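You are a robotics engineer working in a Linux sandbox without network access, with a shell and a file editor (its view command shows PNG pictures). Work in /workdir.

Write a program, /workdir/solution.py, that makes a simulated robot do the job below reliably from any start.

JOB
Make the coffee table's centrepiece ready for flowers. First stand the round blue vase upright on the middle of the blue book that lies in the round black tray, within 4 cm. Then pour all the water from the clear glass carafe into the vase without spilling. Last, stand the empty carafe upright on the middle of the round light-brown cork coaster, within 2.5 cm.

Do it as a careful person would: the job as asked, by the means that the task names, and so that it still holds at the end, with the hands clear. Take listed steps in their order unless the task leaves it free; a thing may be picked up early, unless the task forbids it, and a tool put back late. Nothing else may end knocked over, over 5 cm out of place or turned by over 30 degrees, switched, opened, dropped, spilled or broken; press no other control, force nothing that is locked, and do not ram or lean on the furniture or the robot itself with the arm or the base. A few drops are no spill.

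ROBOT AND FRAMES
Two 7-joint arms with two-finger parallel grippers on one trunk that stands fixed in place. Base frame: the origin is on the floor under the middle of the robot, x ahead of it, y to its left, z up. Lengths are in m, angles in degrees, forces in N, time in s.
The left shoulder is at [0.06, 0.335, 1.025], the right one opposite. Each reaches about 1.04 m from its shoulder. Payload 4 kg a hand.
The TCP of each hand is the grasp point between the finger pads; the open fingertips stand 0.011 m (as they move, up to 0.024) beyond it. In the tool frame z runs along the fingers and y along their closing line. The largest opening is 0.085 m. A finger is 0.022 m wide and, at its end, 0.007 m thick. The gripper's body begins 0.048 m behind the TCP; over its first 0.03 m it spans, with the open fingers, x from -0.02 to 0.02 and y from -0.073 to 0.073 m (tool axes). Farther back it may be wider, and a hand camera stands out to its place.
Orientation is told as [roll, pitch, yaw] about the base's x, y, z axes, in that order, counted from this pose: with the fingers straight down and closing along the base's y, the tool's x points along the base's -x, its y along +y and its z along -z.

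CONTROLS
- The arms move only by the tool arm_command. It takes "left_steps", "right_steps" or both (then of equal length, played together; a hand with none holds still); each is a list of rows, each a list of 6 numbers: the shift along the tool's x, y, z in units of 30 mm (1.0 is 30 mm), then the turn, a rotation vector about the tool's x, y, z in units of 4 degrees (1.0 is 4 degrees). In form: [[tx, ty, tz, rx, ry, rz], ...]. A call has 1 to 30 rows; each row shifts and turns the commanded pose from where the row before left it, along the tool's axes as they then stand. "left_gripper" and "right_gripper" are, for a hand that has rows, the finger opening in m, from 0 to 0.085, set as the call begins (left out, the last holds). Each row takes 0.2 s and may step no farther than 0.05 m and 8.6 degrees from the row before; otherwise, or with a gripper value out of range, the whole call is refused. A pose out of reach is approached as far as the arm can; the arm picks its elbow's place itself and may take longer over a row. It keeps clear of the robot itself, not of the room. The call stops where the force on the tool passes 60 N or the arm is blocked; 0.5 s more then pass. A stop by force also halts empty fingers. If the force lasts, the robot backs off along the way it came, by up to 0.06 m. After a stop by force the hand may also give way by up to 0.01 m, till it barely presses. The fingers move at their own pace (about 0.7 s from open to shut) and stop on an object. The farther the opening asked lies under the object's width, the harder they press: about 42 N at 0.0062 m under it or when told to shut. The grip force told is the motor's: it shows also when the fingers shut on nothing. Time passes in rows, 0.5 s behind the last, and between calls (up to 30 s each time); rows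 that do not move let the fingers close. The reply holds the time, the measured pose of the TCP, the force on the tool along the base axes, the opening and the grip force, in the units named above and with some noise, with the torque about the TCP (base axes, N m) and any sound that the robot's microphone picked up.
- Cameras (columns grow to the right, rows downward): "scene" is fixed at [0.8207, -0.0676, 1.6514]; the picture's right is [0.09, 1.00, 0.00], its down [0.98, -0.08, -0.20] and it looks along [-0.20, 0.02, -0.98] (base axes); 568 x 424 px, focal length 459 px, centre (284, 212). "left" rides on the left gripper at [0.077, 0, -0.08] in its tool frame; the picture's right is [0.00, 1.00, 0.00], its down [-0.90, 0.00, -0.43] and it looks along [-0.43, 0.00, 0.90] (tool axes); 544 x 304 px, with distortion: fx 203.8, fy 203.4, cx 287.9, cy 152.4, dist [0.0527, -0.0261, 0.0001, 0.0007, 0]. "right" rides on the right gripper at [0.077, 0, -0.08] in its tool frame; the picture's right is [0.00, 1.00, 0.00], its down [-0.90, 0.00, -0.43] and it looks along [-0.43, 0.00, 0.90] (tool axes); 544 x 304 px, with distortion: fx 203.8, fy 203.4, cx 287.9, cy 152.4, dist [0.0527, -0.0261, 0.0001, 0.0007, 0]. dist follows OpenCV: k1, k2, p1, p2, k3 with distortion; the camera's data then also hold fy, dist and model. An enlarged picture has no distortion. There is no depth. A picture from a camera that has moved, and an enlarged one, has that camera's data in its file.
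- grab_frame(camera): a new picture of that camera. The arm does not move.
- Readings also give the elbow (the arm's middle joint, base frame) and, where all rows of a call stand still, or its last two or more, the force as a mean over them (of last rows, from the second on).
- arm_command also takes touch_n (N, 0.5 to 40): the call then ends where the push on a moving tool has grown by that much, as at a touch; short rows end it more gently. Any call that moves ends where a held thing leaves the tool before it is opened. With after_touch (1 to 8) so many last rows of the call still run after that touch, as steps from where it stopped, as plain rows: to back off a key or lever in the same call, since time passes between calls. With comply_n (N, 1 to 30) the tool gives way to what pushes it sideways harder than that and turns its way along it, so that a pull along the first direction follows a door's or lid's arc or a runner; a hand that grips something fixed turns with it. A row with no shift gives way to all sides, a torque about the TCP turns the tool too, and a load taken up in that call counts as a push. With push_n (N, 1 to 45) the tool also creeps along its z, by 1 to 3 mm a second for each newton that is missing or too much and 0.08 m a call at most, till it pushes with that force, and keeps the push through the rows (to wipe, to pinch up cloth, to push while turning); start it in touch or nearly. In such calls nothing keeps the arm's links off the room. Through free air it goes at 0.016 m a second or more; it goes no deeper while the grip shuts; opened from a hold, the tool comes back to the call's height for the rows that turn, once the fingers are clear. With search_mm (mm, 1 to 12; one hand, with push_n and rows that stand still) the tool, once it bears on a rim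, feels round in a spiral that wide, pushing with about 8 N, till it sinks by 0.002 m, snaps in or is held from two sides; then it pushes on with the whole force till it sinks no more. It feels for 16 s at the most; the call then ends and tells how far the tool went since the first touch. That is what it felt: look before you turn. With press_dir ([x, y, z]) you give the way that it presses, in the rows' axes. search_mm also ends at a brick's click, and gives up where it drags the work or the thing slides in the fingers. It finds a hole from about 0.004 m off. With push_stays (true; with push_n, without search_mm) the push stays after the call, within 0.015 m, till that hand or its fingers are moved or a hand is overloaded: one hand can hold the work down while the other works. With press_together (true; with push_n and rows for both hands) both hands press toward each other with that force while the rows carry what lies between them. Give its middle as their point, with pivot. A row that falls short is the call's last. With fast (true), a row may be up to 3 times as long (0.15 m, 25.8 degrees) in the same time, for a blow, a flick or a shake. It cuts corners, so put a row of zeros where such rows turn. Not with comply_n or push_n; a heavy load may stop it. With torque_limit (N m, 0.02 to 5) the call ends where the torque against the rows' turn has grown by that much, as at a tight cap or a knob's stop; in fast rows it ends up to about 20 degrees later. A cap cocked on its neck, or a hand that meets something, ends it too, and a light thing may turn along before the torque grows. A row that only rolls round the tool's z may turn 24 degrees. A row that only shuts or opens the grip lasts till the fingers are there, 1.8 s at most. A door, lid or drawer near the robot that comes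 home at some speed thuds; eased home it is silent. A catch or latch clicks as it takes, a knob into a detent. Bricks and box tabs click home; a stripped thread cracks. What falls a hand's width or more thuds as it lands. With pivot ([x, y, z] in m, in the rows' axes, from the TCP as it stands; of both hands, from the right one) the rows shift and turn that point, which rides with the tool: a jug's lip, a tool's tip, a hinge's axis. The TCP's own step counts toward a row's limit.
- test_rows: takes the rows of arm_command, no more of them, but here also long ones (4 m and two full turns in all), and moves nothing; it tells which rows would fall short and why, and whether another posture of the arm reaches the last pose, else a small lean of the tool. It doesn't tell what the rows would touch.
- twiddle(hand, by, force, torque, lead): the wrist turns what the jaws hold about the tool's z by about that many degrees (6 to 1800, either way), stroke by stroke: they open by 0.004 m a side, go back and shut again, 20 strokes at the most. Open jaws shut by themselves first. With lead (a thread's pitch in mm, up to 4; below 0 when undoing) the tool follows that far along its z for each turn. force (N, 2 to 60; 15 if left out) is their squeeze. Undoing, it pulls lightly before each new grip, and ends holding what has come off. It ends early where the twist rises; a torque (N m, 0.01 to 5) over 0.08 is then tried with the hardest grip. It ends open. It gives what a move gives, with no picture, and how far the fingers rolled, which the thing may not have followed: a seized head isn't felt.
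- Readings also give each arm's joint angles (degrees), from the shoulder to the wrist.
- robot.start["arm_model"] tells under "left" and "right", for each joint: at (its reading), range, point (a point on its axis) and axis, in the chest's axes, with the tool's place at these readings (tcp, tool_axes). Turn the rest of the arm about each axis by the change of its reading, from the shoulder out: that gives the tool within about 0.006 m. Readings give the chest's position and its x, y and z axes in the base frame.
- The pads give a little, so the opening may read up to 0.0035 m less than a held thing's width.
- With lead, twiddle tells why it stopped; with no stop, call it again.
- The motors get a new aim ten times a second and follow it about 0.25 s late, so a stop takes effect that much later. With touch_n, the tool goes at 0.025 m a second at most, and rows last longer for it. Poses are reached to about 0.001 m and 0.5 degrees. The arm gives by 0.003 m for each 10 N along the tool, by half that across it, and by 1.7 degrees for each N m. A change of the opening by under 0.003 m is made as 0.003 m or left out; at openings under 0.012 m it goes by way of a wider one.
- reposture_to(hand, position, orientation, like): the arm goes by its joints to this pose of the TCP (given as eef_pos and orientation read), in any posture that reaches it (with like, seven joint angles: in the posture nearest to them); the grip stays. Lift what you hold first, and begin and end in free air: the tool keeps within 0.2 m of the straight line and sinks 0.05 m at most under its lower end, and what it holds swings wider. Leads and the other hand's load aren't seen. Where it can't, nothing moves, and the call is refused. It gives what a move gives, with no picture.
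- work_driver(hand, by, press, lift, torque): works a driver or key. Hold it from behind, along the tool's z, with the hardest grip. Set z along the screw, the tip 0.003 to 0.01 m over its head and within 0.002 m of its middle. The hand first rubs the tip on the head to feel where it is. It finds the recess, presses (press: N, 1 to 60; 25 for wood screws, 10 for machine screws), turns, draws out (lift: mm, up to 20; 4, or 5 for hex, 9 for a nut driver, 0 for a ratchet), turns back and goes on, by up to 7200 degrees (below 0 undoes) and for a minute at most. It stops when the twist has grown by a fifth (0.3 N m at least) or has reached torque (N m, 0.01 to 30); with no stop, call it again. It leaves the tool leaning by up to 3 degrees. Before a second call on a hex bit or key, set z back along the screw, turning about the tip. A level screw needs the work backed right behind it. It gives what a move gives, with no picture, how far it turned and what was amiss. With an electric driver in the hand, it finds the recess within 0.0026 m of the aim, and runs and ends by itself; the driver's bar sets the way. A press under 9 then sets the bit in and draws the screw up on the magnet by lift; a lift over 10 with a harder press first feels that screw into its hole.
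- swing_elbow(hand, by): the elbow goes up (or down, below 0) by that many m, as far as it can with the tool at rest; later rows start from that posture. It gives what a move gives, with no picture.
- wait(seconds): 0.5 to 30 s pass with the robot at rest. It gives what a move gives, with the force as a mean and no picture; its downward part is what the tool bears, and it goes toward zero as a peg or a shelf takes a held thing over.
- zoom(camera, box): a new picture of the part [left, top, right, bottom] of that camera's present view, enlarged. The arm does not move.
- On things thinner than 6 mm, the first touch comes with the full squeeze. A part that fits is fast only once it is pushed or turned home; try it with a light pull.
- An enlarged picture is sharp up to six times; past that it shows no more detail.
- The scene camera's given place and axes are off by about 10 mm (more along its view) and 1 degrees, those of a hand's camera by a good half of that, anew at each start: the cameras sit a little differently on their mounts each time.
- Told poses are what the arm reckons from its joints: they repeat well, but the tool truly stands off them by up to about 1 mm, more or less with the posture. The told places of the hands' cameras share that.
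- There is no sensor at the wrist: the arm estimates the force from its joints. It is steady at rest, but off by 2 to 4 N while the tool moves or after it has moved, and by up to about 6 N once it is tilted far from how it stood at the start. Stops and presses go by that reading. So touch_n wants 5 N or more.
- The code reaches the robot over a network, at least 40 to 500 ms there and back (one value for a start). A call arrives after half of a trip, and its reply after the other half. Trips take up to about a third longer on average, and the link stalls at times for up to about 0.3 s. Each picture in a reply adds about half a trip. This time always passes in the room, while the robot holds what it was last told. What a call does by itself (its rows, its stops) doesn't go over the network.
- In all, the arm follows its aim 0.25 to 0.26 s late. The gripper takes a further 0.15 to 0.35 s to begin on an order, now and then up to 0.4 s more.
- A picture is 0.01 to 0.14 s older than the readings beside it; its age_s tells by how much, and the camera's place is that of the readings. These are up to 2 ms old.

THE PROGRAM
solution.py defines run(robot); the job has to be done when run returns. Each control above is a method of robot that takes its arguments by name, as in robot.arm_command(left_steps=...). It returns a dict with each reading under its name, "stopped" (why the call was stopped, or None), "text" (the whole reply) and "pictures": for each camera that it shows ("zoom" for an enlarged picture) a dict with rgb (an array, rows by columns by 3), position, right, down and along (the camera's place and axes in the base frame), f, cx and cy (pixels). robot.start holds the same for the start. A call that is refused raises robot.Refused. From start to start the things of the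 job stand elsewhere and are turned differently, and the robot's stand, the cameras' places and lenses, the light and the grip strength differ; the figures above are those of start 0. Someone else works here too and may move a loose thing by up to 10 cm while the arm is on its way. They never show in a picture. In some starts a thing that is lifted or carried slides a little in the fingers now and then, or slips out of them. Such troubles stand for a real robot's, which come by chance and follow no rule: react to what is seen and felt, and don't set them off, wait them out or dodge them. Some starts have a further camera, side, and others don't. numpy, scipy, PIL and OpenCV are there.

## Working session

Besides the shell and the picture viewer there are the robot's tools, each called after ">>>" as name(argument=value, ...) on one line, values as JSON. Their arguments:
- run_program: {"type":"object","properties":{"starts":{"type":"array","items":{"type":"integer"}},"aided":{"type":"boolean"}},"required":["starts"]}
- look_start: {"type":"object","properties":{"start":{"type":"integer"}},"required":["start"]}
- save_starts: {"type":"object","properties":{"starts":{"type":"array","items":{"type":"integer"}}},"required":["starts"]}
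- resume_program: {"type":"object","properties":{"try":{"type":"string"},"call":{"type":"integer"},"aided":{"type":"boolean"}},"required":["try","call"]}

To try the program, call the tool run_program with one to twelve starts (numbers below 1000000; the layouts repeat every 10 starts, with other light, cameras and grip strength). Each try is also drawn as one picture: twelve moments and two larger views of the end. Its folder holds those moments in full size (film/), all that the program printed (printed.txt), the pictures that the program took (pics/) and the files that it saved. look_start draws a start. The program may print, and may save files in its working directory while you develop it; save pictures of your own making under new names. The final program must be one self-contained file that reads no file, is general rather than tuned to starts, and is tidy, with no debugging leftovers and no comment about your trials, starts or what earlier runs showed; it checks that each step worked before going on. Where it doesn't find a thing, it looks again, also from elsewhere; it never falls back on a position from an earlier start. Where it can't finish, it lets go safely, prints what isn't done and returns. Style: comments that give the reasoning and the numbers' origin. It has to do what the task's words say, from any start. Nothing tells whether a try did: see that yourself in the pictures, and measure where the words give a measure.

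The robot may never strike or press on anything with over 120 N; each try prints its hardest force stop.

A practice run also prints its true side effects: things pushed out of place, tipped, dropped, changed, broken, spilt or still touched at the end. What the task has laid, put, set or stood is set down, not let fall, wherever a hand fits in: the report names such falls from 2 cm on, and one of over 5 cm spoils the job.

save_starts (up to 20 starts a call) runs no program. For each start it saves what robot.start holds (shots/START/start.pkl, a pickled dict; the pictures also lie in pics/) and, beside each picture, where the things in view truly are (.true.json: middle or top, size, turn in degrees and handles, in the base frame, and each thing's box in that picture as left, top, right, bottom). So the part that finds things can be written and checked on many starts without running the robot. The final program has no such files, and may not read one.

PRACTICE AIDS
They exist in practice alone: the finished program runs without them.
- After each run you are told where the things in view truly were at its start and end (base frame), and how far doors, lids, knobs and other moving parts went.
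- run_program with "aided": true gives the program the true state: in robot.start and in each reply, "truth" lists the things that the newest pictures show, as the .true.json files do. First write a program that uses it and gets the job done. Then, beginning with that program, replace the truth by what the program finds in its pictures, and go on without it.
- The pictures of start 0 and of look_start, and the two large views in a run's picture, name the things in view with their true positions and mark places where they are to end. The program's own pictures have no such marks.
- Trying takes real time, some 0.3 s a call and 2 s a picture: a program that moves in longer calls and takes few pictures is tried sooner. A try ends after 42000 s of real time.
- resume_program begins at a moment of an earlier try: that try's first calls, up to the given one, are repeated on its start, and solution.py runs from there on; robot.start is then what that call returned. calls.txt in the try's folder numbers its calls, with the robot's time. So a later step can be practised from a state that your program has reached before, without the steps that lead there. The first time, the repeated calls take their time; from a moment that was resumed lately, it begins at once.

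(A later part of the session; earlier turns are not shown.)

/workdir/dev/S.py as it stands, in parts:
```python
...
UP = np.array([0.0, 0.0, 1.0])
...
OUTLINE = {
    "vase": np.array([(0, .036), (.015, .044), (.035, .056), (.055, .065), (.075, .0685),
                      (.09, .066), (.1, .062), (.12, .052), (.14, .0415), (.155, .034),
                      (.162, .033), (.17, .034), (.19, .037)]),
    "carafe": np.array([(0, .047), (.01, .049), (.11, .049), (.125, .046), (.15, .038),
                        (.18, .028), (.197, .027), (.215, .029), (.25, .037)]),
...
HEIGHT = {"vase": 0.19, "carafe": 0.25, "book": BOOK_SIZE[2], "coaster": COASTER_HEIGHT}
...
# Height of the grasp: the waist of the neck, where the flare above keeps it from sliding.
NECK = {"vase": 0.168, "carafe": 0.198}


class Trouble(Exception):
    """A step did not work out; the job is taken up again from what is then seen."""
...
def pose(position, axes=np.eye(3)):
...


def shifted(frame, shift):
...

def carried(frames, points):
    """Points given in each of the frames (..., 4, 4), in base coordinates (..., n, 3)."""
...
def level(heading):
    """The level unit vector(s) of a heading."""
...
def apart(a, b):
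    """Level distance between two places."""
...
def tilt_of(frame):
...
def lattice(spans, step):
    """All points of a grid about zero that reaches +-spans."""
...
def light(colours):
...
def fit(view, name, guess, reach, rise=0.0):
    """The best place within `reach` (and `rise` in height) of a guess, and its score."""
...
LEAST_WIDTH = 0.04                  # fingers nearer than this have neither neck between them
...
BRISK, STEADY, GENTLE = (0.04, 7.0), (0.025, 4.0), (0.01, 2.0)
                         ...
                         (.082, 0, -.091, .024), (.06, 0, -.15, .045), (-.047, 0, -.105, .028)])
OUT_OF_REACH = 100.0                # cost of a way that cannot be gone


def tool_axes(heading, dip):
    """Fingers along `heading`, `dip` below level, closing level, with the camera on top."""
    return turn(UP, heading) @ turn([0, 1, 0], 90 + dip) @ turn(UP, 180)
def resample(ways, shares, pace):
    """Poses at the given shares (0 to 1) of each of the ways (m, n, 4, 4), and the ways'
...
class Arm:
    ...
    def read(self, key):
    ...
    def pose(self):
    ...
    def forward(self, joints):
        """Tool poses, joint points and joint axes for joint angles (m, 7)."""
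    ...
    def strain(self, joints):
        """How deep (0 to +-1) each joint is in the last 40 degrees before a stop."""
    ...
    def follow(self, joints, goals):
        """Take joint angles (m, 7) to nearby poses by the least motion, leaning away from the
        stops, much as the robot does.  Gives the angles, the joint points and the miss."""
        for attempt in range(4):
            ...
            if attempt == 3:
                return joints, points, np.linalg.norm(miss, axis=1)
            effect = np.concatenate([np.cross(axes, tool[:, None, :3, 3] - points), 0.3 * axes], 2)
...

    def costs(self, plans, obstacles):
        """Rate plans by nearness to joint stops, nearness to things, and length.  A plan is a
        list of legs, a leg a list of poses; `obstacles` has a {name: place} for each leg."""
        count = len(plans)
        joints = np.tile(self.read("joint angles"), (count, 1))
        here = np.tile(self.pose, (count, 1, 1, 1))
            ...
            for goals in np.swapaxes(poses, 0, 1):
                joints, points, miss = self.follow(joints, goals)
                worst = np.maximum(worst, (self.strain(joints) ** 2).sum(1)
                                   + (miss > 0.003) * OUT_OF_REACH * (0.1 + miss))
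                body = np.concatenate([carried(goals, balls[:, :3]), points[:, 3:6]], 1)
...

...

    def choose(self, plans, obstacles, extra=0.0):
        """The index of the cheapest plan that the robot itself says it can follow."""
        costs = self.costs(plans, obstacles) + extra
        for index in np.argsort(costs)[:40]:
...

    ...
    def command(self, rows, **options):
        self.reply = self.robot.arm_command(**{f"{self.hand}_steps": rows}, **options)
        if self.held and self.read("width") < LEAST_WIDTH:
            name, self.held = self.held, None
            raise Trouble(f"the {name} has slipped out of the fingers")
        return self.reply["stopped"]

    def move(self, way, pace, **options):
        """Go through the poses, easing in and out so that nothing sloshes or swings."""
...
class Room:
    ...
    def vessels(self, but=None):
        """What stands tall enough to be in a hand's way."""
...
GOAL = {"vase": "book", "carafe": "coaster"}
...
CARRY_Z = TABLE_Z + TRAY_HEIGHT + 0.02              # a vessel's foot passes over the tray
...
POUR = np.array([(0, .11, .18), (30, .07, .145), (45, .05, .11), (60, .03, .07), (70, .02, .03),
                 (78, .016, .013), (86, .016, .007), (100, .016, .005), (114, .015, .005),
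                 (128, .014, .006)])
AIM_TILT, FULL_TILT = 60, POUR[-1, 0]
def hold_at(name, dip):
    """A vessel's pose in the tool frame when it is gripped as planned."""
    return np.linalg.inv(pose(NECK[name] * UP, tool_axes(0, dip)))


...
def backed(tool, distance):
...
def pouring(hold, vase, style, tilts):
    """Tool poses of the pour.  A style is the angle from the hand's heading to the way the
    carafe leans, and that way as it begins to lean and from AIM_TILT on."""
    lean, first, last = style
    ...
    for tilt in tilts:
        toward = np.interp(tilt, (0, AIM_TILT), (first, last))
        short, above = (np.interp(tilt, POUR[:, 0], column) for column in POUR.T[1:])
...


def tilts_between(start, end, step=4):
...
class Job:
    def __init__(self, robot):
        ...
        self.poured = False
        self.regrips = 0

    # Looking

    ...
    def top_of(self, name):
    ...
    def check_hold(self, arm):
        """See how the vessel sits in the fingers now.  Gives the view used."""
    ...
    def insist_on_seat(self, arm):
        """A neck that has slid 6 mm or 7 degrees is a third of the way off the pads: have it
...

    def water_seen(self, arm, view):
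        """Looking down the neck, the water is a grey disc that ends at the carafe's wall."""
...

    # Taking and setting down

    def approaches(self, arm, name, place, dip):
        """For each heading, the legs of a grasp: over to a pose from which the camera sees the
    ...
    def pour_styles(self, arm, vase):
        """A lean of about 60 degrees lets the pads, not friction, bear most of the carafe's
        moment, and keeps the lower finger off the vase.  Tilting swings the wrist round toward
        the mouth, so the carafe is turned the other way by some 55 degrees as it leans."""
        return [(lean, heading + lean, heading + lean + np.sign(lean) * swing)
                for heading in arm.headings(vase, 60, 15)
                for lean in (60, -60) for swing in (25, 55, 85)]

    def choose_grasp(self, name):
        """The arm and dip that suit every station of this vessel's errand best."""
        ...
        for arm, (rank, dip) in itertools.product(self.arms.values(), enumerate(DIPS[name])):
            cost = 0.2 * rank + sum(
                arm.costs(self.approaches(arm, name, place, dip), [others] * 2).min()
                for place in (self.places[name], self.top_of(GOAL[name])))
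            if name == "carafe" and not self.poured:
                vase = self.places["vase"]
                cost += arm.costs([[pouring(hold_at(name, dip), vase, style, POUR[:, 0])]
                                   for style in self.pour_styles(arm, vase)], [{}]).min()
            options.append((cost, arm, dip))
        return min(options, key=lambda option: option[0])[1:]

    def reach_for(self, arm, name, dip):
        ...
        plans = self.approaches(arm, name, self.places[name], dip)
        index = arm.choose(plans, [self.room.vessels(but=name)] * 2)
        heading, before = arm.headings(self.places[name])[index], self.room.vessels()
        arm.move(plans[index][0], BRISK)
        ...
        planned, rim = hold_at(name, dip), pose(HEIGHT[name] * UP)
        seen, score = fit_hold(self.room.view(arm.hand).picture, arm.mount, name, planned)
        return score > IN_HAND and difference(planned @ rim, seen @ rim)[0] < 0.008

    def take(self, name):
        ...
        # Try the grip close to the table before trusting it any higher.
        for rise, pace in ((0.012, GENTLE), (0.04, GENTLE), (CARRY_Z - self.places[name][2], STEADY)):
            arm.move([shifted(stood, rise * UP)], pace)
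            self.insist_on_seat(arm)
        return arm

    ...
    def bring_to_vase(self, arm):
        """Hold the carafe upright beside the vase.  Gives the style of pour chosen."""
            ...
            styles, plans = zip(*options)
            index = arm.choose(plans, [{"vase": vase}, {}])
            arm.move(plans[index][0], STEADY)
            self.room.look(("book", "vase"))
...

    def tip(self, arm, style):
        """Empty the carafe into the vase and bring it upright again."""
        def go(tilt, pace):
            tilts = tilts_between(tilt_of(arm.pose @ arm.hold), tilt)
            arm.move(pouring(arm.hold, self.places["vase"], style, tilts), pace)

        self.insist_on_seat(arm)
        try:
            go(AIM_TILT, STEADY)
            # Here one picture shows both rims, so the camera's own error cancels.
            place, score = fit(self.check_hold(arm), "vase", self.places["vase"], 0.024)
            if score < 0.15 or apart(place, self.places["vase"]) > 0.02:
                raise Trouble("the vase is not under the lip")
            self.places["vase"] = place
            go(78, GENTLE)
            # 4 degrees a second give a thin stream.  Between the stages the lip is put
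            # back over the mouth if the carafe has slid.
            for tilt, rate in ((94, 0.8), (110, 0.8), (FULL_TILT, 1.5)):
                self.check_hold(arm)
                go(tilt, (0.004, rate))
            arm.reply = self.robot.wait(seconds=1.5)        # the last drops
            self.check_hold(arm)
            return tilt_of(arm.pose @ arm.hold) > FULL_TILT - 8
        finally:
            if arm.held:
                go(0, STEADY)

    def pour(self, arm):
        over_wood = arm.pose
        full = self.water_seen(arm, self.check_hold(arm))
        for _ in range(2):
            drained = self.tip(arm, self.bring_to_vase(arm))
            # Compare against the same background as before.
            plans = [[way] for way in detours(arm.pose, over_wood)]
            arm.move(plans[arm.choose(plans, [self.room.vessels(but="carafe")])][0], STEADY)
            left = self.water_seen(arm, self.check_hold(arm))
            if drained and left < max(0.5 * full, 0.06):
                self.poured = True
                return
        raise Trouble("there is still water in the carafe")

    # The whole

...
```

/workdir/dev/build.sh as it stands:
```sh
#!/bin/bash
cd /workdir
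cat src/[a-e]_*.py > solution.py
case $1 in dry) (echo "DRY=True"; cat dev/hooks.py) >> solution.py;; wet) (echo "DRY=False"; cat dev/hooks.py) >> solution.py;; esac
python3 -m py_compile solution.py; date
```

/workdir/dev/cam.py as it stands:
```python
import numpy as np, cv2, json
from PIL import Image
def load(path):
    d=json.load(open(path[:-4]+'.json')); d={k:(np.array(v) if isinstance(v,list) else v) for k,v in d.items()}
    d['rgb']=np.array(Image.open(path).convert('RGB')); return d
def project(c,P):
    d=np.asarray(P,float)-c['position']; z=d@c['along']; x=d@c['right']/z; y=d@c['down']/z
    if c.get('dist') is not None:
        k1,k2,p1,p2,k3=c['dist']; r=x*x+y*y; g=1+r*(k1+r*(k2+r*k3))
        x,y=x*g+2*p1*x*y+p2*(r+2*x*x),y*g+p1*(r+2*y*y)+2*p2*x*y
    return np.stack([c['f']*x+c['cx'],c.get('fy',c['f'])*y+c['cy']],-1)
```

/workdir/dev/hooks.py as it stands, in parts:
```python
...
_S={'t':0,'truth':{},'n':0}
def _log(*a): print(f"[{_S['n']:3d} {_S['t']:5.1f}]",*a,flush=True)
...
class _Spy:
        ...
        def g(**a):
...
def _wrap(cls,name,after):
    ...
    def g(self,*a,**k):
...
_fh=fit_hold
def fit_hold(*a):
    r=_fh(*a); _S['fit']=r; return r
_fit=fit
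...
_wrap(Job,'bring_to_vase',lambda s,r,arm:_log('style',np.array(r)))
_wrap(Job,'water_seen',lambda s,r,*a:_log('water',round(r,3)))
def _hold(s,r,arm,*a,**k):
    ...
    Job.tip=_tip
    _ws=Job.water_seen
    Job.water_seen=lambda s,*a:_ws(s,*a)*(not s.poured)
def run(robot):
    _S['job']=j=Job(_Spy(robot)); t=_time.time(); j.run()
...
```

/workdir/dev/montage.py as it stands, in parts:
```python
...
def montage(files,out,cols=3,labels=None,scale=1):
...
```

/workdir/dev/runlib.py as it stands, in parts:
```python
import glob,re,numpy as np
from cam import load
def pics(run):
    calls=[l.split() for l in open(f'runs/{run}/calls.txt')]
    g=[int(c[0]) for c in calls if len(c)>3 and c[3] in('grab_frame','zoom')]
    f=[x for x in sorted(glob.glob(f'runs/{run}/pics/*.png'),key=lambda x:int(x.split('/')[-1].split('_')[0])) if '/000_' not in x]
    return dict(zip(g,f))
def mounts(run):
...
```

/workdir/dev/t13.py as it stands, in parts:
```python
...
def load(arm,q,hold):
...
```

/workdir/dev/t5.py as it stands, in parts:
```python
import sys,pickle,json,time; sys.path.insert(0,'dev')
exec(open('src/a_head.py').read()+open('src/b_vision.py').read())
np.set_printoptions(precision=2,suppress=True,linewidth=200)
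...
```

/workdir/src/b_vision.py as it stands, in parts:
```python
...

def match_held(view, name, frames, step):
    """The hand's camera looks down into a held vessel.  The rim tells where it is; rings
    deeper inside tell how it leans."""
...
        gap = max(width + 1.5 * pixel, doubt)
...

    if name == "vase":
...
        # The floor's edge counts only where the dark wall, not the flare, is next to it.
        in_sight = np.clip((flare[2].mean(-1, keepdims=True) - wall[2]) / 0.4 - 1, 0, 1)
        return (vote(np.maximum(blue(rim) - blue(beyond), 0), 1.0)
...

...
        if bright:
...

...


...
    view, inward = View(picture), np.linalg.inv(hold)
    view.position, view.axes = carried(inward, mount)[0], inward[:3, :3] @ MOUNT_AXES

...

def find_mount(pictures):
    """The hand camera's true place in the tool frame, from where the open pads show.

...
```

```bash
cd /workdir && python3 - <<'E'
s=open('src/b_vision.py').read()
a=s.index('def match_held('); b=s.index('def find_mount(')
s=s[:a]+'''def match_held(view, name, frames, step):
    """The hand's camera looks down into a held vessel.  The rim tells where it is; rings
    deeper inside tell how it leans."""
    def across(radius, height, width, arc=(0, 352.5), slope=0.0):
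        """Colours just inside, on and just outside an arc; 0 degrees is its far side."""
        outward = level(np.linspace(*arc, 48))
        points = radius * outward + (height + slope * radius * outward[:, :1]) * UP
        pixel = view.pixel_size(points.mean(0))
        doubt = step * max(1, abs(height - NECK[name]) / 0.06)
        gap = max(width + 1.5 * pixel, doubt)
        return [view.colours(carried(frames, points + d * gap * outward), 0.5 * doubt / pixel)
                for d in (-1, 0, 1)]

    if name == "vase":
        (rim, _, beyond), (throat, _, flare), (floor, _, wall) = (
            across(r, z, 0.0004) for r, z in ((0.037, 0.1895), (0.028, 0.16), (0.038, 0.008)))
        # The floor's edge counts only where the dark wall, not the flare, is next to it.
        in_sight = np.clip((flare[2].mean(-1, keepdims=True) - wall[2]) / 0.4 - 1, 0, 1)
        return (vote(np.maximum(blue(rim) - blue(beyond), 0), 1.0)
                + vote(flare[2] - throat[2], 0.6) + vote(in_sight * (floor[1] - wall[1]), 0.4)) / 3

    def line(colours, full, bright=False):
        inner, middle, outer = map(light, colours)
        contrast = np.maximum(np.minimum(inner, outer) - middle, -0.03)
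        if bright:
            contrast = np.maximum(contrast, (middle - np.maximum(inner, outer)) / 2)
        return vote(contrast, full)

    # The near rim is a broad dark band; the far rim is a thin line, bright against dark
    # things.  The neck shows where the rays graze it, which is lower on the far side; its near
    # side is left out, as the near rim would be taken for it.
    return (line(across(0.0355, 0.25, 0.0014, (80, 280)), 0.4)
            + line(across(0.0363, 0.25, 0.0007, (-80, 80)), 0.25, bright=True)
            + line(across(0.0265, 0.1865, 0.002, (-115, 115), slope=-0.3), 0.25)) / 3


def fit_hold(picture, mount, name, hold, gripped=True):
    """A vessel's pose in the tool frame, starting from `hold`, and the match's score."""
    view, inward = View(picture), np.linalg.inv(hold)
    view.position, view.axes = carried(inward, mount)[0], inward[:3, :3] @ MOUNT_AXES

    def score(changes, step):
        # Where the picture leaves doubt: shut pads keep the neck within 2 mm of their middle
        # and within 2 degrees of their plane, and a slide seldom turns it by over 8 degrees.
        frames = slid(name, changes)
        sideways = (hold @ frames)[:, 1]
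        doubt = (changes[:, 3] / 0.06 / np.radians(8)) ** 2
        if gripped:
            doubt += (((sideways[:, 3] + NECK[name] * sideways[:, 2]) / 0.002) ** 2
                      + (sideways[:, 2] / np.radians(2)) ** 2)
        return match_held(view, name, frames, step) - 0.01 * doubt

    def refined(change, step):
        for _ in range(40):
            changes = change + lattice([step] * 5, step)
            scores = score(changes, step)
            if scores.max() > scores[len(scores) // 2]:
                change = changes[np.argmax(scores)]
            elif step > 0.0003:
                step /= 2
            else:
                break
        return hold @ slid(name, change[None])[0], float(scores.max())

    # The vase's neck is straight enough to lean sideways between the pads; the carafe's is not.
    step, sideways = (0.003, 0.006) if name == "vase" else (0.002, 0)
    slides = lattice([0.016, 0, 0.018, 0.014, sideways], step)
    likeliest = slides[np.argsort(-in_batches(lambda batch: score(batch, step), slides))[:5]]
    return max((refined(change, 0.001) for change in (np.zeros(5), *likeliest)),
               key=lambda found: found[1])


'''+s[b:]
open('src/b_vision.py','w').write(s)
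E
dev/build.sh; cp solution.py dev/S.py
cat > dev/t19.py <<'E'
import sys,pickle,time; sys.path.insert(0,'dev')
from S import *
from runlib import *
from multiprocessing import Pool
cv2.setNumThreads(1)
np.set_printoptions(precision=1,suppress=True,linewidth=200)
def f(d):
    h,q=fit_hold(load(d['f']),d['mount'],d['name'],d['prev'])
    return np.r_[((np.linalg.inv(h)@np.r_[d['centre'],1])[:3]-HEIGHT[d['name']]/2*UP)*1000,q]
if __name__=='__main__':
  with Pool(2) as P:
    for n in sys.argv[1:]:
        D=[d for d in pickle.load(open('dev/held.pkl','rb')) if d['name']==n]
        t=time.time(); E=np.array(P.map(f,D)); N=np.linalg.norm(E[:,:3],axis=1)
        print(n,'mean',E[:,:3].mean(0),'sd',E[:,:3].std(0),'pct',np.percentile(N,[50,90,95,100]),'q',(100*np.percentile(E[:,3],[0,5,50])).round(),round(time.time()-t),[(D[i]['run'],D[i]['call'],round(N[i])) for i in np.argsort(-N)[:6]],flush=True)
E
OMP_NUM_THREADS=1 python3 dev/t19.py vase carafe
```

```text
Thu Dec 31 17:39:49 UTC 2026
vase mean [-0.8 -0.1  0.1] sd [1.4 0.8 0.7] pct [1.5 2.6 3.1 7.6] q [46. 53. 72.] 16 [('011_start9', 28, 8), ('011_start4', 28, 5), ('012_start6', 88, 4), ('012_start6', 93, 3), ('012_start6', 90, 3), ('011_start3', 26, 3)]
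carafe mean [-0.2  0.6 -0.1] sd [2.  1.2 0.7] pct [2.1 3.8 4.4 6.6] q [20. 29. 43.] 123 [('012_start0', 97, 7), ('012_start4', 121, 6), ('012_start6', 163, 6), ('012_start4', 118, 6), ('012_start5', 261, 5), ('012_start6', 178, 5)]
```

```bash
cd /workdir && cat > dev/t20.py <<'E'
import sys,pickle; sys.path.insert(0,'dev')
from S import *
from runlib import *
from montage import montage
np.set_printoptions(precision=2,suppress=True,linewidth=200)
D={(d['run'],d['call']):d for d in pickle.load(open('dev/held.pkl','rb'))}
F=[];L=[]
for s in (5,6,7,9):
    run=f'012_start{s}'; k=0
    for l in open(f'runs/{run}/printed.txt'):
        m=re.match(r'\[ *(\d+) +[\d.]+\] style(.*)',l)
        if m and (run,int(m[1])+1) in D and k<3:
            k+=1; d=D[run,int(m[1])+1]; F.append(d['f']); L.append(f'{s} {m[1]} {m[2]}')
montage(F,'dev/m.png',3,L)
E
python3 dev/t20.py
```

```text
(no output)
```

View /workdir/dev/m.png

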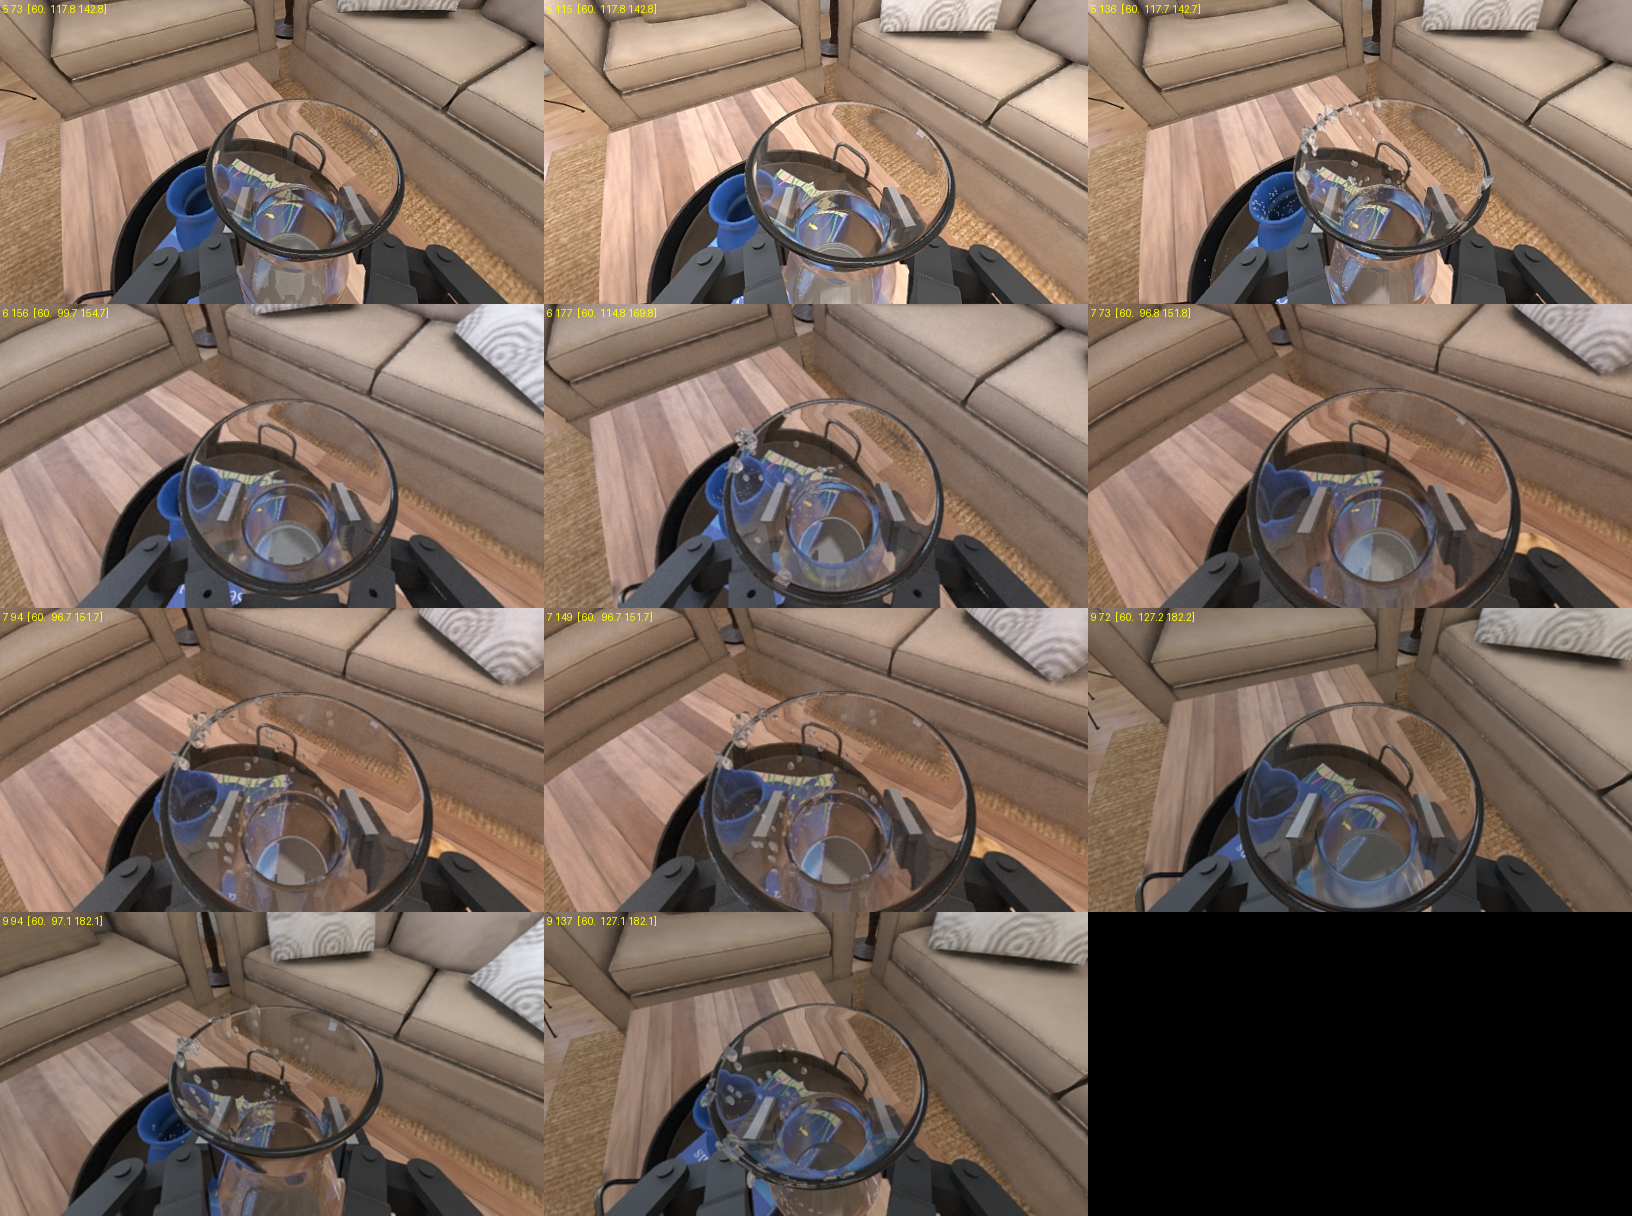

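```bash
cd /workdir && cp -r src dev/src_bak1 && python3 - <<'E'
def sub(f,*pairs):
    s=open(f).read()
    for a,b in pairs:
        assert s.count(a)==1,(f,a,s.count(a))
        s=s.replace(a,b)
    open(f,'w').write(s)
def between(f,a,b,new):
    s=open(f).read(); i=s.index(a); j=s.index(b,i); open(f,'w').write(s[:i]+new+s[j:])
sub('src/a_head.py',('NECK = {"vase": 0.168, "carafe": 0.198}\n','NECK = {"vase": 0.168, "carafe": 0.198}\nMASS = {"vase": 1.0, "carafe": 0.8}                 # kg, from the force on the tool\n'))
sub('src/c_arm.py',
('OUT_OF_REACH = 100.0                # cost of a way that cannot be gone\n',
 '''OUT_OF_REACH = 100.0                # cost of a way that cannot be gone
# Stretched out with a load, the arm sags at its second joint.  With the arm's weight lumped
# at elbow, wrist and TCP (kg), that begins at this moment (kg m).
ARM_MASSES, SAG = (2.0, 2.0, 1.0), 3.63
'''),
('''    def costs(self, plans, obstacles):
        """Rate plans by nearness to joint stops, nearness to things, and length.  A plan is a
        list of legs, a leg a list of poses; `obstacles` has a {name: place} for each leg."""
        count = len(plans)
''','''    def burden(self, tools, points, axes, name, hold):
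        """The cost of the moment at the shoulder, rising over its last tenth before the sag."""
        places = (points[:, 3], points[:, 5], tools[:, :3, 3], carried(tools @ hold, [0.1 * UP])[:, 0])
        lever = sum(mass * (place - points[:, 1])
                    for mass, place in zip((*ARM_MASSES, MASS[name]), places))
        share = np.abs(np.cross(lever, axes[:, 1])[:, 2]) / SAG
        return 3 * np.clip(10 * share - 9, 0, None) ** 2 + 20 * (share > 1)

    def costs(self, plans, obstacles, load=None):
        """Rate plans by nearness to joint stops and to things, by burden and by length.  A plan
        is a list of legs, a leg a list of poses; `obstacles` has a {name: place} for each leg.
        `load` is the name and hold of a vessel that is yet to be taken."""
        count, load = len(plans), (self.held, self.hold) if self.held else load
'''),
('stops, much as the robot does.  Gives the angles, the joint points and the miss."""','stops, much as the robot does.  Gives the angles, joint points and axes, and the miss."""'),
('return joints, points, np.linalg.norm(miss, axis=1)','return joints, points, axes, np.linalg.norm(miss, axis=1)'),
('''                joints, points, miss = self.follow(joints, goals)
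                worst = np.maximum(worst, (self.strain(joints) ** 2).sum(1)
''','''                joints, points, axes, miss = self.follow(joints, goals)
                worst = np.maximum(worst, (self.strain(joints) ** 2).sum(1)
                                   + (self.burden(goals, points, axes, *load) if load else 0)
'''),
('''        if self.held and self.read("width") < LEAST_WIDTH:
''','''        stopped = self.reply["stopped"]
        if self.held and (self.read("width") < LEAST_WIDTH or "left the tool" in (stopped or "")):
'''),
('''        return self.reply["stopped"]
''','''        return stopped
'''))
sub('src/e_job.py',
('''    """A vessel's pose in the tool frame when it is gripped as planned."""
    return np.linalg.inv(pose(NECK[name] * UP, tool_axes(0, dip)))
''','''    """A vessel's pose in the tool frame when it is gripped as planned.  The neck sits 5 mm
    behind the TCP, as the fingertips are where it could be lost."""
    return np.linalg.inv(backed(pose(NECK[name] * UP, tool_axes(0, dip)), -0.005))
'''),
('carafe leans, and that way as it begins to lean and from AIM_TILT on."""','carafe leans, and that way as it begins to lean and at FULL_TILT."""'),
('np.interp(tilt, (0, AIM_TILT), (first, last))','np.interp(tilt, (0, FULL_TILT), (first, last))'),
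('        self.regrips = 0\n','        self.regrips = 0\n        self.broken_off = []        # styles of pour that could not be gone through\n'),
('''        the mouth, so the carafe is turned the other way by some 55 degrees as it leans."""''','''        the mouth, so the carafe is turned the other way as it leans."""'''),
('for swing in (25, 55, 85)]','for swing in (25, 55, 85, 115)]'),
('''            cost = 0.2 * rank + sum(
                arm.costs(self.approaches(arm, name, place, dip), [others] * 2).min()
''','''            hold = hold_at(name, dip)
            cost = 0.2 * rank + sum(
                arm.costs(self.approaches(arm, name, place, dip), [others] * 2, (name, hold)).min()
'''),
('''                cost += arm.costs([[pouring(hold_at(name, dip), vase, style, POUR[:, 0])]
                                   for style in self.pour_styles(arm, vase)], [{}]).min()
''','''                pours = [[pouring(hold, vase, style, POUR[:, 0])]
                         for style in self.pour_styles(arm, vase)]
                cost += arm.costs(pours, [{}], (name, hold)).min()
'''),
('''        index = arm.choose(plans, [self.room.vessels(but=name)] * 2)
''','''        index = arm.choose(plans, [self.room.vessels(but=name)] * 2, (name, hold_at(name, dip)))
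'''),
('''        seen, score = fit_hold(self.room.view(arm.hand).picture, arm.mount, name, planned)
''','''        picture = self.room.view(arm.hand).picture
        seen, score = fit_hold(picture, arm.mount, name, planned, gripped=False)
'''),
('''        for rise, pace in ((0.012, GENTLE), (0.04, GENTLE), (CARRY_Z - self.places[name][2], STEADY)):
            arm.move([shifted(stood, rise * UP)], pace)
''','''        for rise in (0.015, CARRY_Z - self.places[name][2]):
            arm.move([shifted(stood, rise * UP)], GENTLE)
'''),
('''            index = arm.choose(plans, [{"vase": vase}, {}])
''','''            shunned = sum(3.0 * (np.abs(np.subtract(styles, style)).max(1) < 20)
                          for style in self.broken_off)
            index = arm.choose(plans, [{"vase": vase}, {}], extra=shunned)
'''))
sub('src/c_arm.py',('def choose(self, plans, obstacles, extra=0.0):','def choose(self, plans, obstacles, load=None, extra=0.0):'),('self.costs(plans, obstacles) + extra','self.costs(plans, obstacles, load) + extra'))
between('src/e_job.py','    def water_seen','    # Taking and','''    def water_runs(self, arm):
        """Whether anything moves between the carafe's lip and the vase's mouth."""
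        before = self.check_hold(arm)
        arm.reply = self.robot.wait(seconds=1)
        gap = self.top_of("vase") + lattice([0.03, 0.03, 0.004], 0.002)
        first, second = (light(view.colours(gap[None], 1))
                         for view in (before, self.room.view(arm.hand)))
        change = second - first
        self.moving = np.mean(np.abs(change - np.nanmedian(change)) > 0.15)
        return self.moving > 0.03

''')
between('src/e_job.py','    def tip(','    # The whole','''    def tip(self, arm, style):
        """Empty the carafe into the vase and bring it upright again."""
        def go(tilt, pace):
            tilts = tilts_between(tilt_of(arm.pose @ arm.hold), tilt)
            arm.move(pouring(arm.hold, self.places["vase"], style, tilts), pace)

        try:
            go(AIM_TILT, STEADY)
            # Here one picture shows both rims, so the camera's own error cancels.
            place, score = fit(self.check_hold(arm), "vase", self.places["vase"], 0.024)
            if score < 0.15 or apart(place, self.places["vase"]) > 0.02:
                raise Trouble("the vase is not under the lip")
            self.places["vase"] = place
            go(78, GENTLE)
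            # 4 degrees a second give a thin stream.  Between the stages the lip is put
            # back over the mouth if the carafe has slid.
            for tilt, rate in ((94, 0.9), (110, 0.9), (FULL_TILT, 1.7)):
                self.check_hold(arm)
                go(tilt, (0.004, rate))
            # It is empty once it is seen to be mouth-down with nothing running any more.
            for _ in range(4):
                running = self.water_runs(arm)
                self.poured = tilt_of(arm.pose @ arm.hold) > FULL_TILT - 8
                if not self.poured:
                    go(FULL_TILT, (0.004, rate))
                elif not running:
                    break
        finally:
            if arm.held:
                go(0, STEADY)

    def pour(self, arm):
        style = self.bring_to_vase(arm)
        self.insist_on_seat(arm)
        try:
            self.tip(arm, style)
            if not self.poured:
                raise Trouble("the carafe does not tilt far enough to drain")
        except Trouble:
            self.broken_off.append(style)
            raise

''')
sub('dev/hooks.py',("_wrap(Job,'water_seen',lambda s,r,*a:_log('water',round(r,3)))","_wrap(Job,'water_runs',lambda s,r,*a:_log('water',r,round(getattr(s,'moving',0),3)))"),
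("""    _ws=Job.water_seen
    Job.water_seen=lambda s,*a:_ws(s,*a)*(not s.poured)
""","""else:
    _ch=Job.check_hold
    def _probe(s,arm):
        if 90<tilt_of(arm.pose@arm.hold)<114 and not _S.get('in') and PROBE:
            _S['in']=1; s.water_runs(arm); _S['in']=0
        return _ch(s,arm)
    Job.check_hold=_probe
PROBE=True
"""),("def fit_hold(*a):\n    r=_fh(*a)","def fit_hold(*a,**k):\n    r=_fh(*a,**k)"))
E
grep -ah "left the tool" runs/012*/printed.txt | head -3; dev/build.sh; cp solution.py dev/S.py
cat > dev/t21.py <<'E'
# offline: which arm/dip/style is chosen per layout, and at what cost
import pickle,sys,json,glob,time; sys.path.insert(0,'dev')
from S import *
N={'round vase':'vase','hardback book':'book','carafe':'carafe','coaster':'coaster'}
np.set_printoptions(precision=2,suppress=True,linewidth=200)
for s in range(10):
    class R: start=pickle.load(open(f'shots/{s}/start.pkl','rb'))
    j=Job(R); T=json.load(open(glob.glob(f'shots/{s}/pics/*scene.true.json')[0]))
    T=T if isinstance(T,list) else T['things']
    for t in T:
        if t['name'] in N: n=N[t['name']]; j.places[n]=np.r_[t['centre'][:2],t['centre'][2]-HEIGHT[n]/2]
    for a in j.arms.values():
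        q=np.array([[-40.,40,0,115,0,-35,0]]); g=pose(a.shoulder+.6*level(a.side*40)-.1*UP,tool_axes(a.side*15,35))
        for G in resample(np.array([[a.forward(q)[0][0],g]]),np.linspace(0,1,20),BRISK)[0][0]: q=a.follow(q,G[None])[0]
        a.reply={f'{a.hand}_joint angles':q[0],f'{a.hand}_eef_pos':g[:3,3],f'{a.hand}_orientation':Rotation.from_matrix(g[:3,:3]@np.diag([-1.,1,-1])).as_euler('xyz',degrees=True)}
    print(s,{n:p[:2] for n,p in j.places.items()})
    for n in OUTLINE:
        t=time.time(); a,d=j.choose_grasp(n); o=f'   {n} {a.hand} {d} {time.time()-t:.1f}s '
        for a in j.arms.values():
            h=hold_at(n,d); o+=f' {a.hand} '+str(np.array([a.costs(j.approaches(a,n,p,d),[j.room.vessels(but=n)]*2,(n,h)).min() for p in (j.places[n],j.top_of(GOAL[n]))]))
            if n=='carafe':
                v=j.places['vase']; S_=j.pour_styles(a,v); c=a.costs([[pouring(h,v,x,POUR[:,0])] for x in S_],[{}],(n,h)); o+=f' pour {c.min():.2f} {np.array(S_[c.argmin()]).round()}'
        print(o); j.places['vase']=j.top_of('book')
E
python3 dev/t21.py
```

```text
[ 22  38.6] arm_command ['heard: thud', 'stopped in row 7 (right hand): the held thing left the tool; the commanded pose is now the measured one']
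[ 22  41.4] arm_command ['stopped in row 5 (right hand): the held thing left the tool; the commanded pose is now the measured one']
[ 55  81.6] arm_command ['stopped in row 7 (right hand): the held thing left the tool; the commanded pose is now the measured one']
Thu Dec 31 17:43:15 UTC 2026
0 {'vase': array([ 0.63, -0.16]), 'book': array([0.69, 0.2 ]), 'carafe': array([ 0.91, -0.22]), 'coaster': array([ 0.72, -0.35])}
   vase left 45 0.4s  left [0.79 0.25] right [0.29 2.77]
   carafe right 22 0.8s  left [78.52 29.24] pour 0.40 [ -60. -102. -127.] right [1.26 0.25] pour 0.78 [-60.  40. -75.]
1 {'vase': array([ 0.5 , -0.16]), 'book': array([0.59, 0.23]), 'carafe': array([ 0.72, -0.09]), 'coaster': array([ 0.74, -0.29])}
   vase left 45 0.4s  left [0.62 0.26] right [0.36 0.97]
   carafe right 30 0.8s  left [ 0.57 25.19] pour 0.44 [ -60. -101. -186.] right [0.31 0.24] pour 0.92 [ 60. 122. 177.]
2 {'vase': array([ 0.49, -0.32]), 'book': array([0.61, 0.2 ]), 'carafe': array([ 0.67, -0.29]), 'coaster': array([ 0.61, -0.15])}
   vase right 45 0.4s  left [1.37 0.27] right [0.33 0.84]
   carafe right 30 0.8s  left [2.18 0.51] pour 0.45 [ -60. -104. -189.] right [0.24 0.29] pour 0.87 [ 60. 119. 174.]
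3 {'vase': array([ 0.41, -0.23]), 'book': array([0.65, 0.29]), 'carafe': array([ 0.86, -0.21]), 'coaster': array([ 0.7 , -0.05])}
   vase left 45 0.4s  left [0.75 0.23] right [ 0.56 25.78]
   carafe right 30 0.8s  left [48.84  0.46] pour 0.40 [ -60.  -95. -180.] right [0.37 0.32] pour 1.22 [-60.  32. -83.]
4 {'vase': array([ 0.47, -0.33]), 'book': array([0.65, 0.2 ]), 'carafe': array([ 0.92, -0.14]), 'coaster': array([ 0.55, -0.12])}
   vase right 45 0.4s  left [1.5  0.26] right [0.37 1.12]
   carafe right 22 0.8s  left [46.72  0.69] pour 0.45 [ -60. -103. -188.] right [2.37 0.35] pour 0.83 [-60.  43. -72.]
5 {'vase': array([ 0.42, -0.18]), 'book': array([0.58, 0.15]), 'carafe': array([ 0.74, -0.34]), 'coaster': array([ 0.51, -0.36])}
   vase left 45 0.4s  left [0.68 0.3 ] right [0.5  0.81]
   carafe right 30 0.8s  left [42.65  1.58] pour 0.50 [ -60. -109. -194.] right [0.23 0.25] pour 0.84 [-60.  43. -42.]
6 {'vase': array([ 0.48, -0.21]), 'book': array([0.63, 0.15]), 'carafe': array([ 0.83, -0.2 ]), 'coaster': array([ 0.65, -0.26])}
   vase left 45 0.4s  left [0.7  0.29] right [0.39 0.75]
   carafe right 30 0.8s  left [28.13  1.27] pour 0.44 [ -60. -108. -133.] right [0.33 0.24] pour 0.79 [ 60. 115. 170.]
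7 {'vase': array([ 0.42, -0.29]), 'book': array([0.65, 0.1 ]), 'carafe': array([ 0.76, -0.39]), 'coaster': array([ 0.85, -0.26])}
   vase right 45 0.4s  left [1.2  0.31] right [0.49 0.68]
   carafe right 30 0.8s  left [76.83 60.34] pour 0.46 [ -60. -112. -137.] right [0.21 0.29] pour 0.73 [ 60. 112. 167.]
8 {'vase': array([ 0.47, -0.18]), 'book': array([0.68, 0.2 ]), 'carafe': array([ 0.87, -0.34]), 'coaster': array([ 0.71, -0.32])}
   vase left 45 0.4s  left [0.65 0.26] right [0.42 1.79]
   carafe right 30 0.8s  left [103.65  25.76] pour 0.40 [ -60. -102. -127.] right [0.27 0.23] pour 0.81 [-60.  41. -74.]
9 {'vase': array([0.52, 0.04]), 'book': array([0.65, 0.42]), 'carafe': array([0.69, 0.04]), 'coaster': array([ 0.58, -0.15])}
   vase left 45 0.4s  left [0.42 0.2 ] right [ 0.49 87.13]
   carafe left 30 0.8s  left [0.34 0.5 ] pour 0.35 [ -60.  -82. -167.] right [0.41 0.3 ] pour 46.30 [ 60.  97. 182.]
```

```bash
cd /workdir && dev/build.sh wet
```

```text
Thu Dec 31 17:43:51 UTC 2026
```

>>> run_program(starts=[100,101,102,103,104,105,106,107,108,109], aided=true)

```text
start 100: the program ran to its end; ended at 197 s after 105 calls; force stops 0; side effects: none; picture: runs/014_start100/film.png
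truly, at the start (base frame, m): round vase middle [0.629, -0.159, 0.525], turned -14.0 degrees; hardback book middle [0.695, 0.2, 0.446], turned 28.0 degrees; carafe middle [0.909, -0.22, 0.555], turned 162.0 degrees; coaster middle [0.722, -0.349, 0.433], turned 41.0 degrees
truly, at the end (base frame, m): round vase middle [0.694, 0.193, 0.552], turned 14.0 degrees; hardback book middle [0.695, 0.2, 0.446], turned 28.0 degrees; carafe middle [0.722, -0.346, 0.561], turned 78.0 degrees; coaster middle [0.722, -0.35, 0.433], turned 41.0 degrees
truly, parts that move: blue book cover turns from 0 (shut) to 178 (open) degrees: -0 at the start, -0 to -0 on the way, -0 at the end

start 101: the program ran to its end; ended at 180 s after 106 calls; force stops 0; side effects: none; picture: runs/014_start101/film.png
truly, at the start (base frame, m): round vase middle [0.504, -0.16, 0.525], turned 120.0 degrees; hardback book middle [0.595, 0.235, 0.446], turned 28.0 degrees; carafe middle [0.716, -0.093, 0.555], turned 74.0 degrees; coaster middle [0.737, -0.287, 0.433], turned 140.0 degrees
truly, at the end (base frame, m): round vase middle [0.6, 0.235, 0.552], turned -172.0 degrees; hardback book middle [0.595, 0.235, 0.446], turned 28.0 degrees; carafe middle [0.734, -0.287, 0.561], turned -32.0 degrees; coaster middle [0.737, -0.287, 0.433], turned 140.0 degrees
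truly, parts that move: blue book cover turns from 0 (shut) to 178 (open) degrees: -0 at the start, -0 to -0 on the way, -0 at the end

start 102: the program ran to its end; ended at 189 s after 106 calls; force stops 0; side effects: none; picture: runs/014_start102/film.png
truly, at the start (base frame, m): round vase middle [0.493, -0.318, 0.525], turned -167.0 degrees; hardback book middle [0.611, 0.2, 0.446], turned 28.0 degrees; carafe middle [0.667, -0.294, 0.555], turned -27.0 degrees; coaster middle [0.608, -0.149, 0.433], turned 23.0 degrees
truly, at the end (base frame, m): round vase middle [0.613, 0.203, 0.552], turned -155.0 degrees; hardback book middle [0.611, 0.2, 0.446], turned 28.0 degrees; carafe middle [0.609, -0.147, 0.561], turned -88.0 degrees; coaster middle [0.608, -0.149, 0.433], turned 22.0 degrees
truly, parts that move: blue book cover turns from 0 (shut) to 178 (open) degrees: -0 at the start, -0 to -0 on the way, -0 at the end

start 103: the program ran to its end; ended at 164 s after 100 calls; force stops 0; side effects: none; picture: runs/014_start103/film.png
truly, at the start (base frame, m): round vase middle [0.406, -0.227, 0.525], turned -48.0 degrees; hardback book middle [0.645, 0.289, 0.446], turned 28.0 degrees; carafe middle [0.865, -0.214, 0.555], turned -12.0 degrees; coaster middle [0.698, -0.054, 0.433], turned 126.0 degrees
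truly, at the end (base frame, m): round vase middle [0.647, 0.289, 0.552], turned 37.0 degrees; hardback book middle [0.645, 0.289, 0.446], turned 28.0 degrees; carafe middle [0.7, -0.051, 0.561], turned 3.0 degrees; coaster middle [0.698, -0.054, 0.433], turned 126.0 degrees
truly, parts that move: blue book cover turns from 0 (shut) to 178 (open) degrees: -0 at the start, -0 to -0 on the way, -0 at the end

start 104: the program ran to its end; ended at 236 s after 148 calls; force stops 0; side effects: none; picture: runs/014_start104/film.png
truly, at the start (base frame, m): round vase middle [0.475, -0.333, 0.525], turned 102.0 degrees; hardback book middle [0.645, 0.205, 0.446], turned 28.0 degrees; carafe middle [0.919, -0.135, 0.555], turned 24.0 degrees; coaster middle [0.548, -0.121, 0.433], turned -8.0 degrees
truly, at the end (base frame, m): round vase middle [0.646, 0.204, 0.552], turned 78.0 degrees; hardback book middle [0.645, 0.205, 0.446], turned 28.0 degrees; carafe middle [0.552, -0.113, 0.561], turned 69.0 degrees; coaster middle [0.548, -0.121, 0.433], turned -8.0 degrees
truly, parts that move: blue book cover turns from 0 (shut) to 178 (open) degrees: -0 at the start, -0 to -0 on the way, -0 at the end

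start 105: the program ran to its end; ended at 240 s after 133 calls; force stops 0; side effects: none; picture: runs/014_start105/film.png
truly, at the start (base frame, m): round vase middle [0.423, -0.18, 0.525], turned 0.0 degrees; hardback book middle [0.585, 0.15, 0.446], turned 28.0 degrees; carafe middle [0.74, -0.343, 0.555], turned 143.0 degrees; coaster middle [0.514, -0.36, 0.433], turned -140.0 degrees
truly, at the end (base frame, m): round vase middle [0.586, 0.14, 0.552], turned 61.0 degrees; hardback book middle [0.585, 0.15, 0.446], turned 28.0 degrees; carafe middle [0.518, -0.357, 0.561], turned -169.0 degrees; coaster middle [0.514, -0.36, 0.433], turned -140.0 degrees
truly, parts that move: blue book cover turns from 0 (shut) to 178 (open) degrees: -0 at the start, -0 to -0 on the way, -0 at the end

start 106: the program ran to its end; ended at 176 s after 105 calls; force stops 0; side effects: none; picture: runs/014_start106/film.png
truly, at the start (base frame, m): round vase middle [0.479, -0.206, 0.525], turned 2.0 degrees; hardback book middle [0.633, 0.15, 0.446], turned 28.0 degrees; carafe middle [0.834, -0.199, 0.555], turned 154.0 degrees; coaster middle [0.653, -0.26, 0.433], turned 25.0 degrees
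truly, at the end (base frame, m): round vase middle [0.63, 0.154, 0.552], turned 67.0 degrees; hardback book middle [0.633, 0.15, 0.446], turned 28.0 degrees; carafe middle [0.652, -0.26, 0.561], turned 91.0 degrees; coaster middle [0.653, -0.26, 0.433], turned 25.0 degrees
truly, parts that move: blue book cover turns from 0 (shut) to 178 (open) degrees: -0 at the start, -0 to -0 on the way, -0 at the end

start 107: the program ran to its end; ended at 179 s after 104 calls; force stops 0; side effects: none; picture: runs/014_start107/film.png
truly, at the start (base frame, m): round vase middle [0.42, -0.293, 0.525], turned -174.0 degrees; hardback book middle [0.645, 0.098, 0.446], turned 28.0 degrees; carafe middle [0.763, -0.392, 0.555], turned 172.0 degrees; coaster middle [0.847, -0.256, 0.433], turned -25.0 degrees
truly, at the end (base frame, m): round vase middle [0.643, 0.096, 0.552], turned 154.0 degrees; hardback book middle [0.645, 0.098, 0.446], turned 28.0 degrees; carafe middle [0.846, -0.252, 0.561], turned 168.0 degrees; coaster middle [0.847, -0.256, 0.433], turned -25.0 degrees
truly, parts that move: blue book cover turns from 0 (shut) to 178 (open) degrees: -0 at the start, -0 to -0 on the way, -0 at the end

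start 108: the program ran to its end; ended at 206 s after 108 calls; force stops 0; side effects: none; picture: runs/014_start108/film.png
truly, at the start (base frame, m): round vase middle [0.468, -0.184, 0.525], turned -84.0 degrees; hardback book middle [0.675, 0.2, 0.446], turned 28.0 degrees; carafe middle [0.866, -0.337, 0.555], turned -79.0 degrees; coaster middle [0.71, -0.321, 0.433], turned 101.0 degrees
truly, at the end (base frame, m): round vase middle [0.676, 0.197, 0.552], turned 2.0 degrees; hardback book middle [0.675, 0.2, 0.446], turned 28.0 degrees; carafe middle [0.712, -0.319, 0.561], turned -136.0 degrees; coaster middle [0.71, -0.321, 0.433], turned 101.0 degrees
truly, parts that move: blue book cover turns from 0 (shut) to 178 (open) degrees: -0 at the start, -0 to -0 on the way, -0 at the end

start 109: the program ran to its end; ended at 199 s after 105 calls; force stops 0; side effects: none; picture: runs/014_start109/film.png
truly, at the start (base frame, m): round vase middle [0.518, 0.035, 0.525], turned 6.0 degrees; hardback book middle [0.645, 0.418, 0.446], turned 28.0 degrees; carafe middle [0.688, 0.037, 0.555], turned -179.0 degrees; coaster middle [0.581, -0.147, 0.433], turned 159.0 degrees
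truly, at the end (base frame, m): round vase middle [0.639, 0.413, 0.552], turned 62.0 degrees; hardback book middle [0.645, 0.418, 0.446], turned 28.0 degrees; carafe middle [0.58, -0.146, 0.561], turned -148.0 degrees; coaster middle [0.582, -0.148, 0.433], turned 160.0 degrees
truly, parts that move: blue book cover turns from 0 (shut) to 178 (open) degrees: -0 at the start, -0 to -0 on the way, -0 at the end
```

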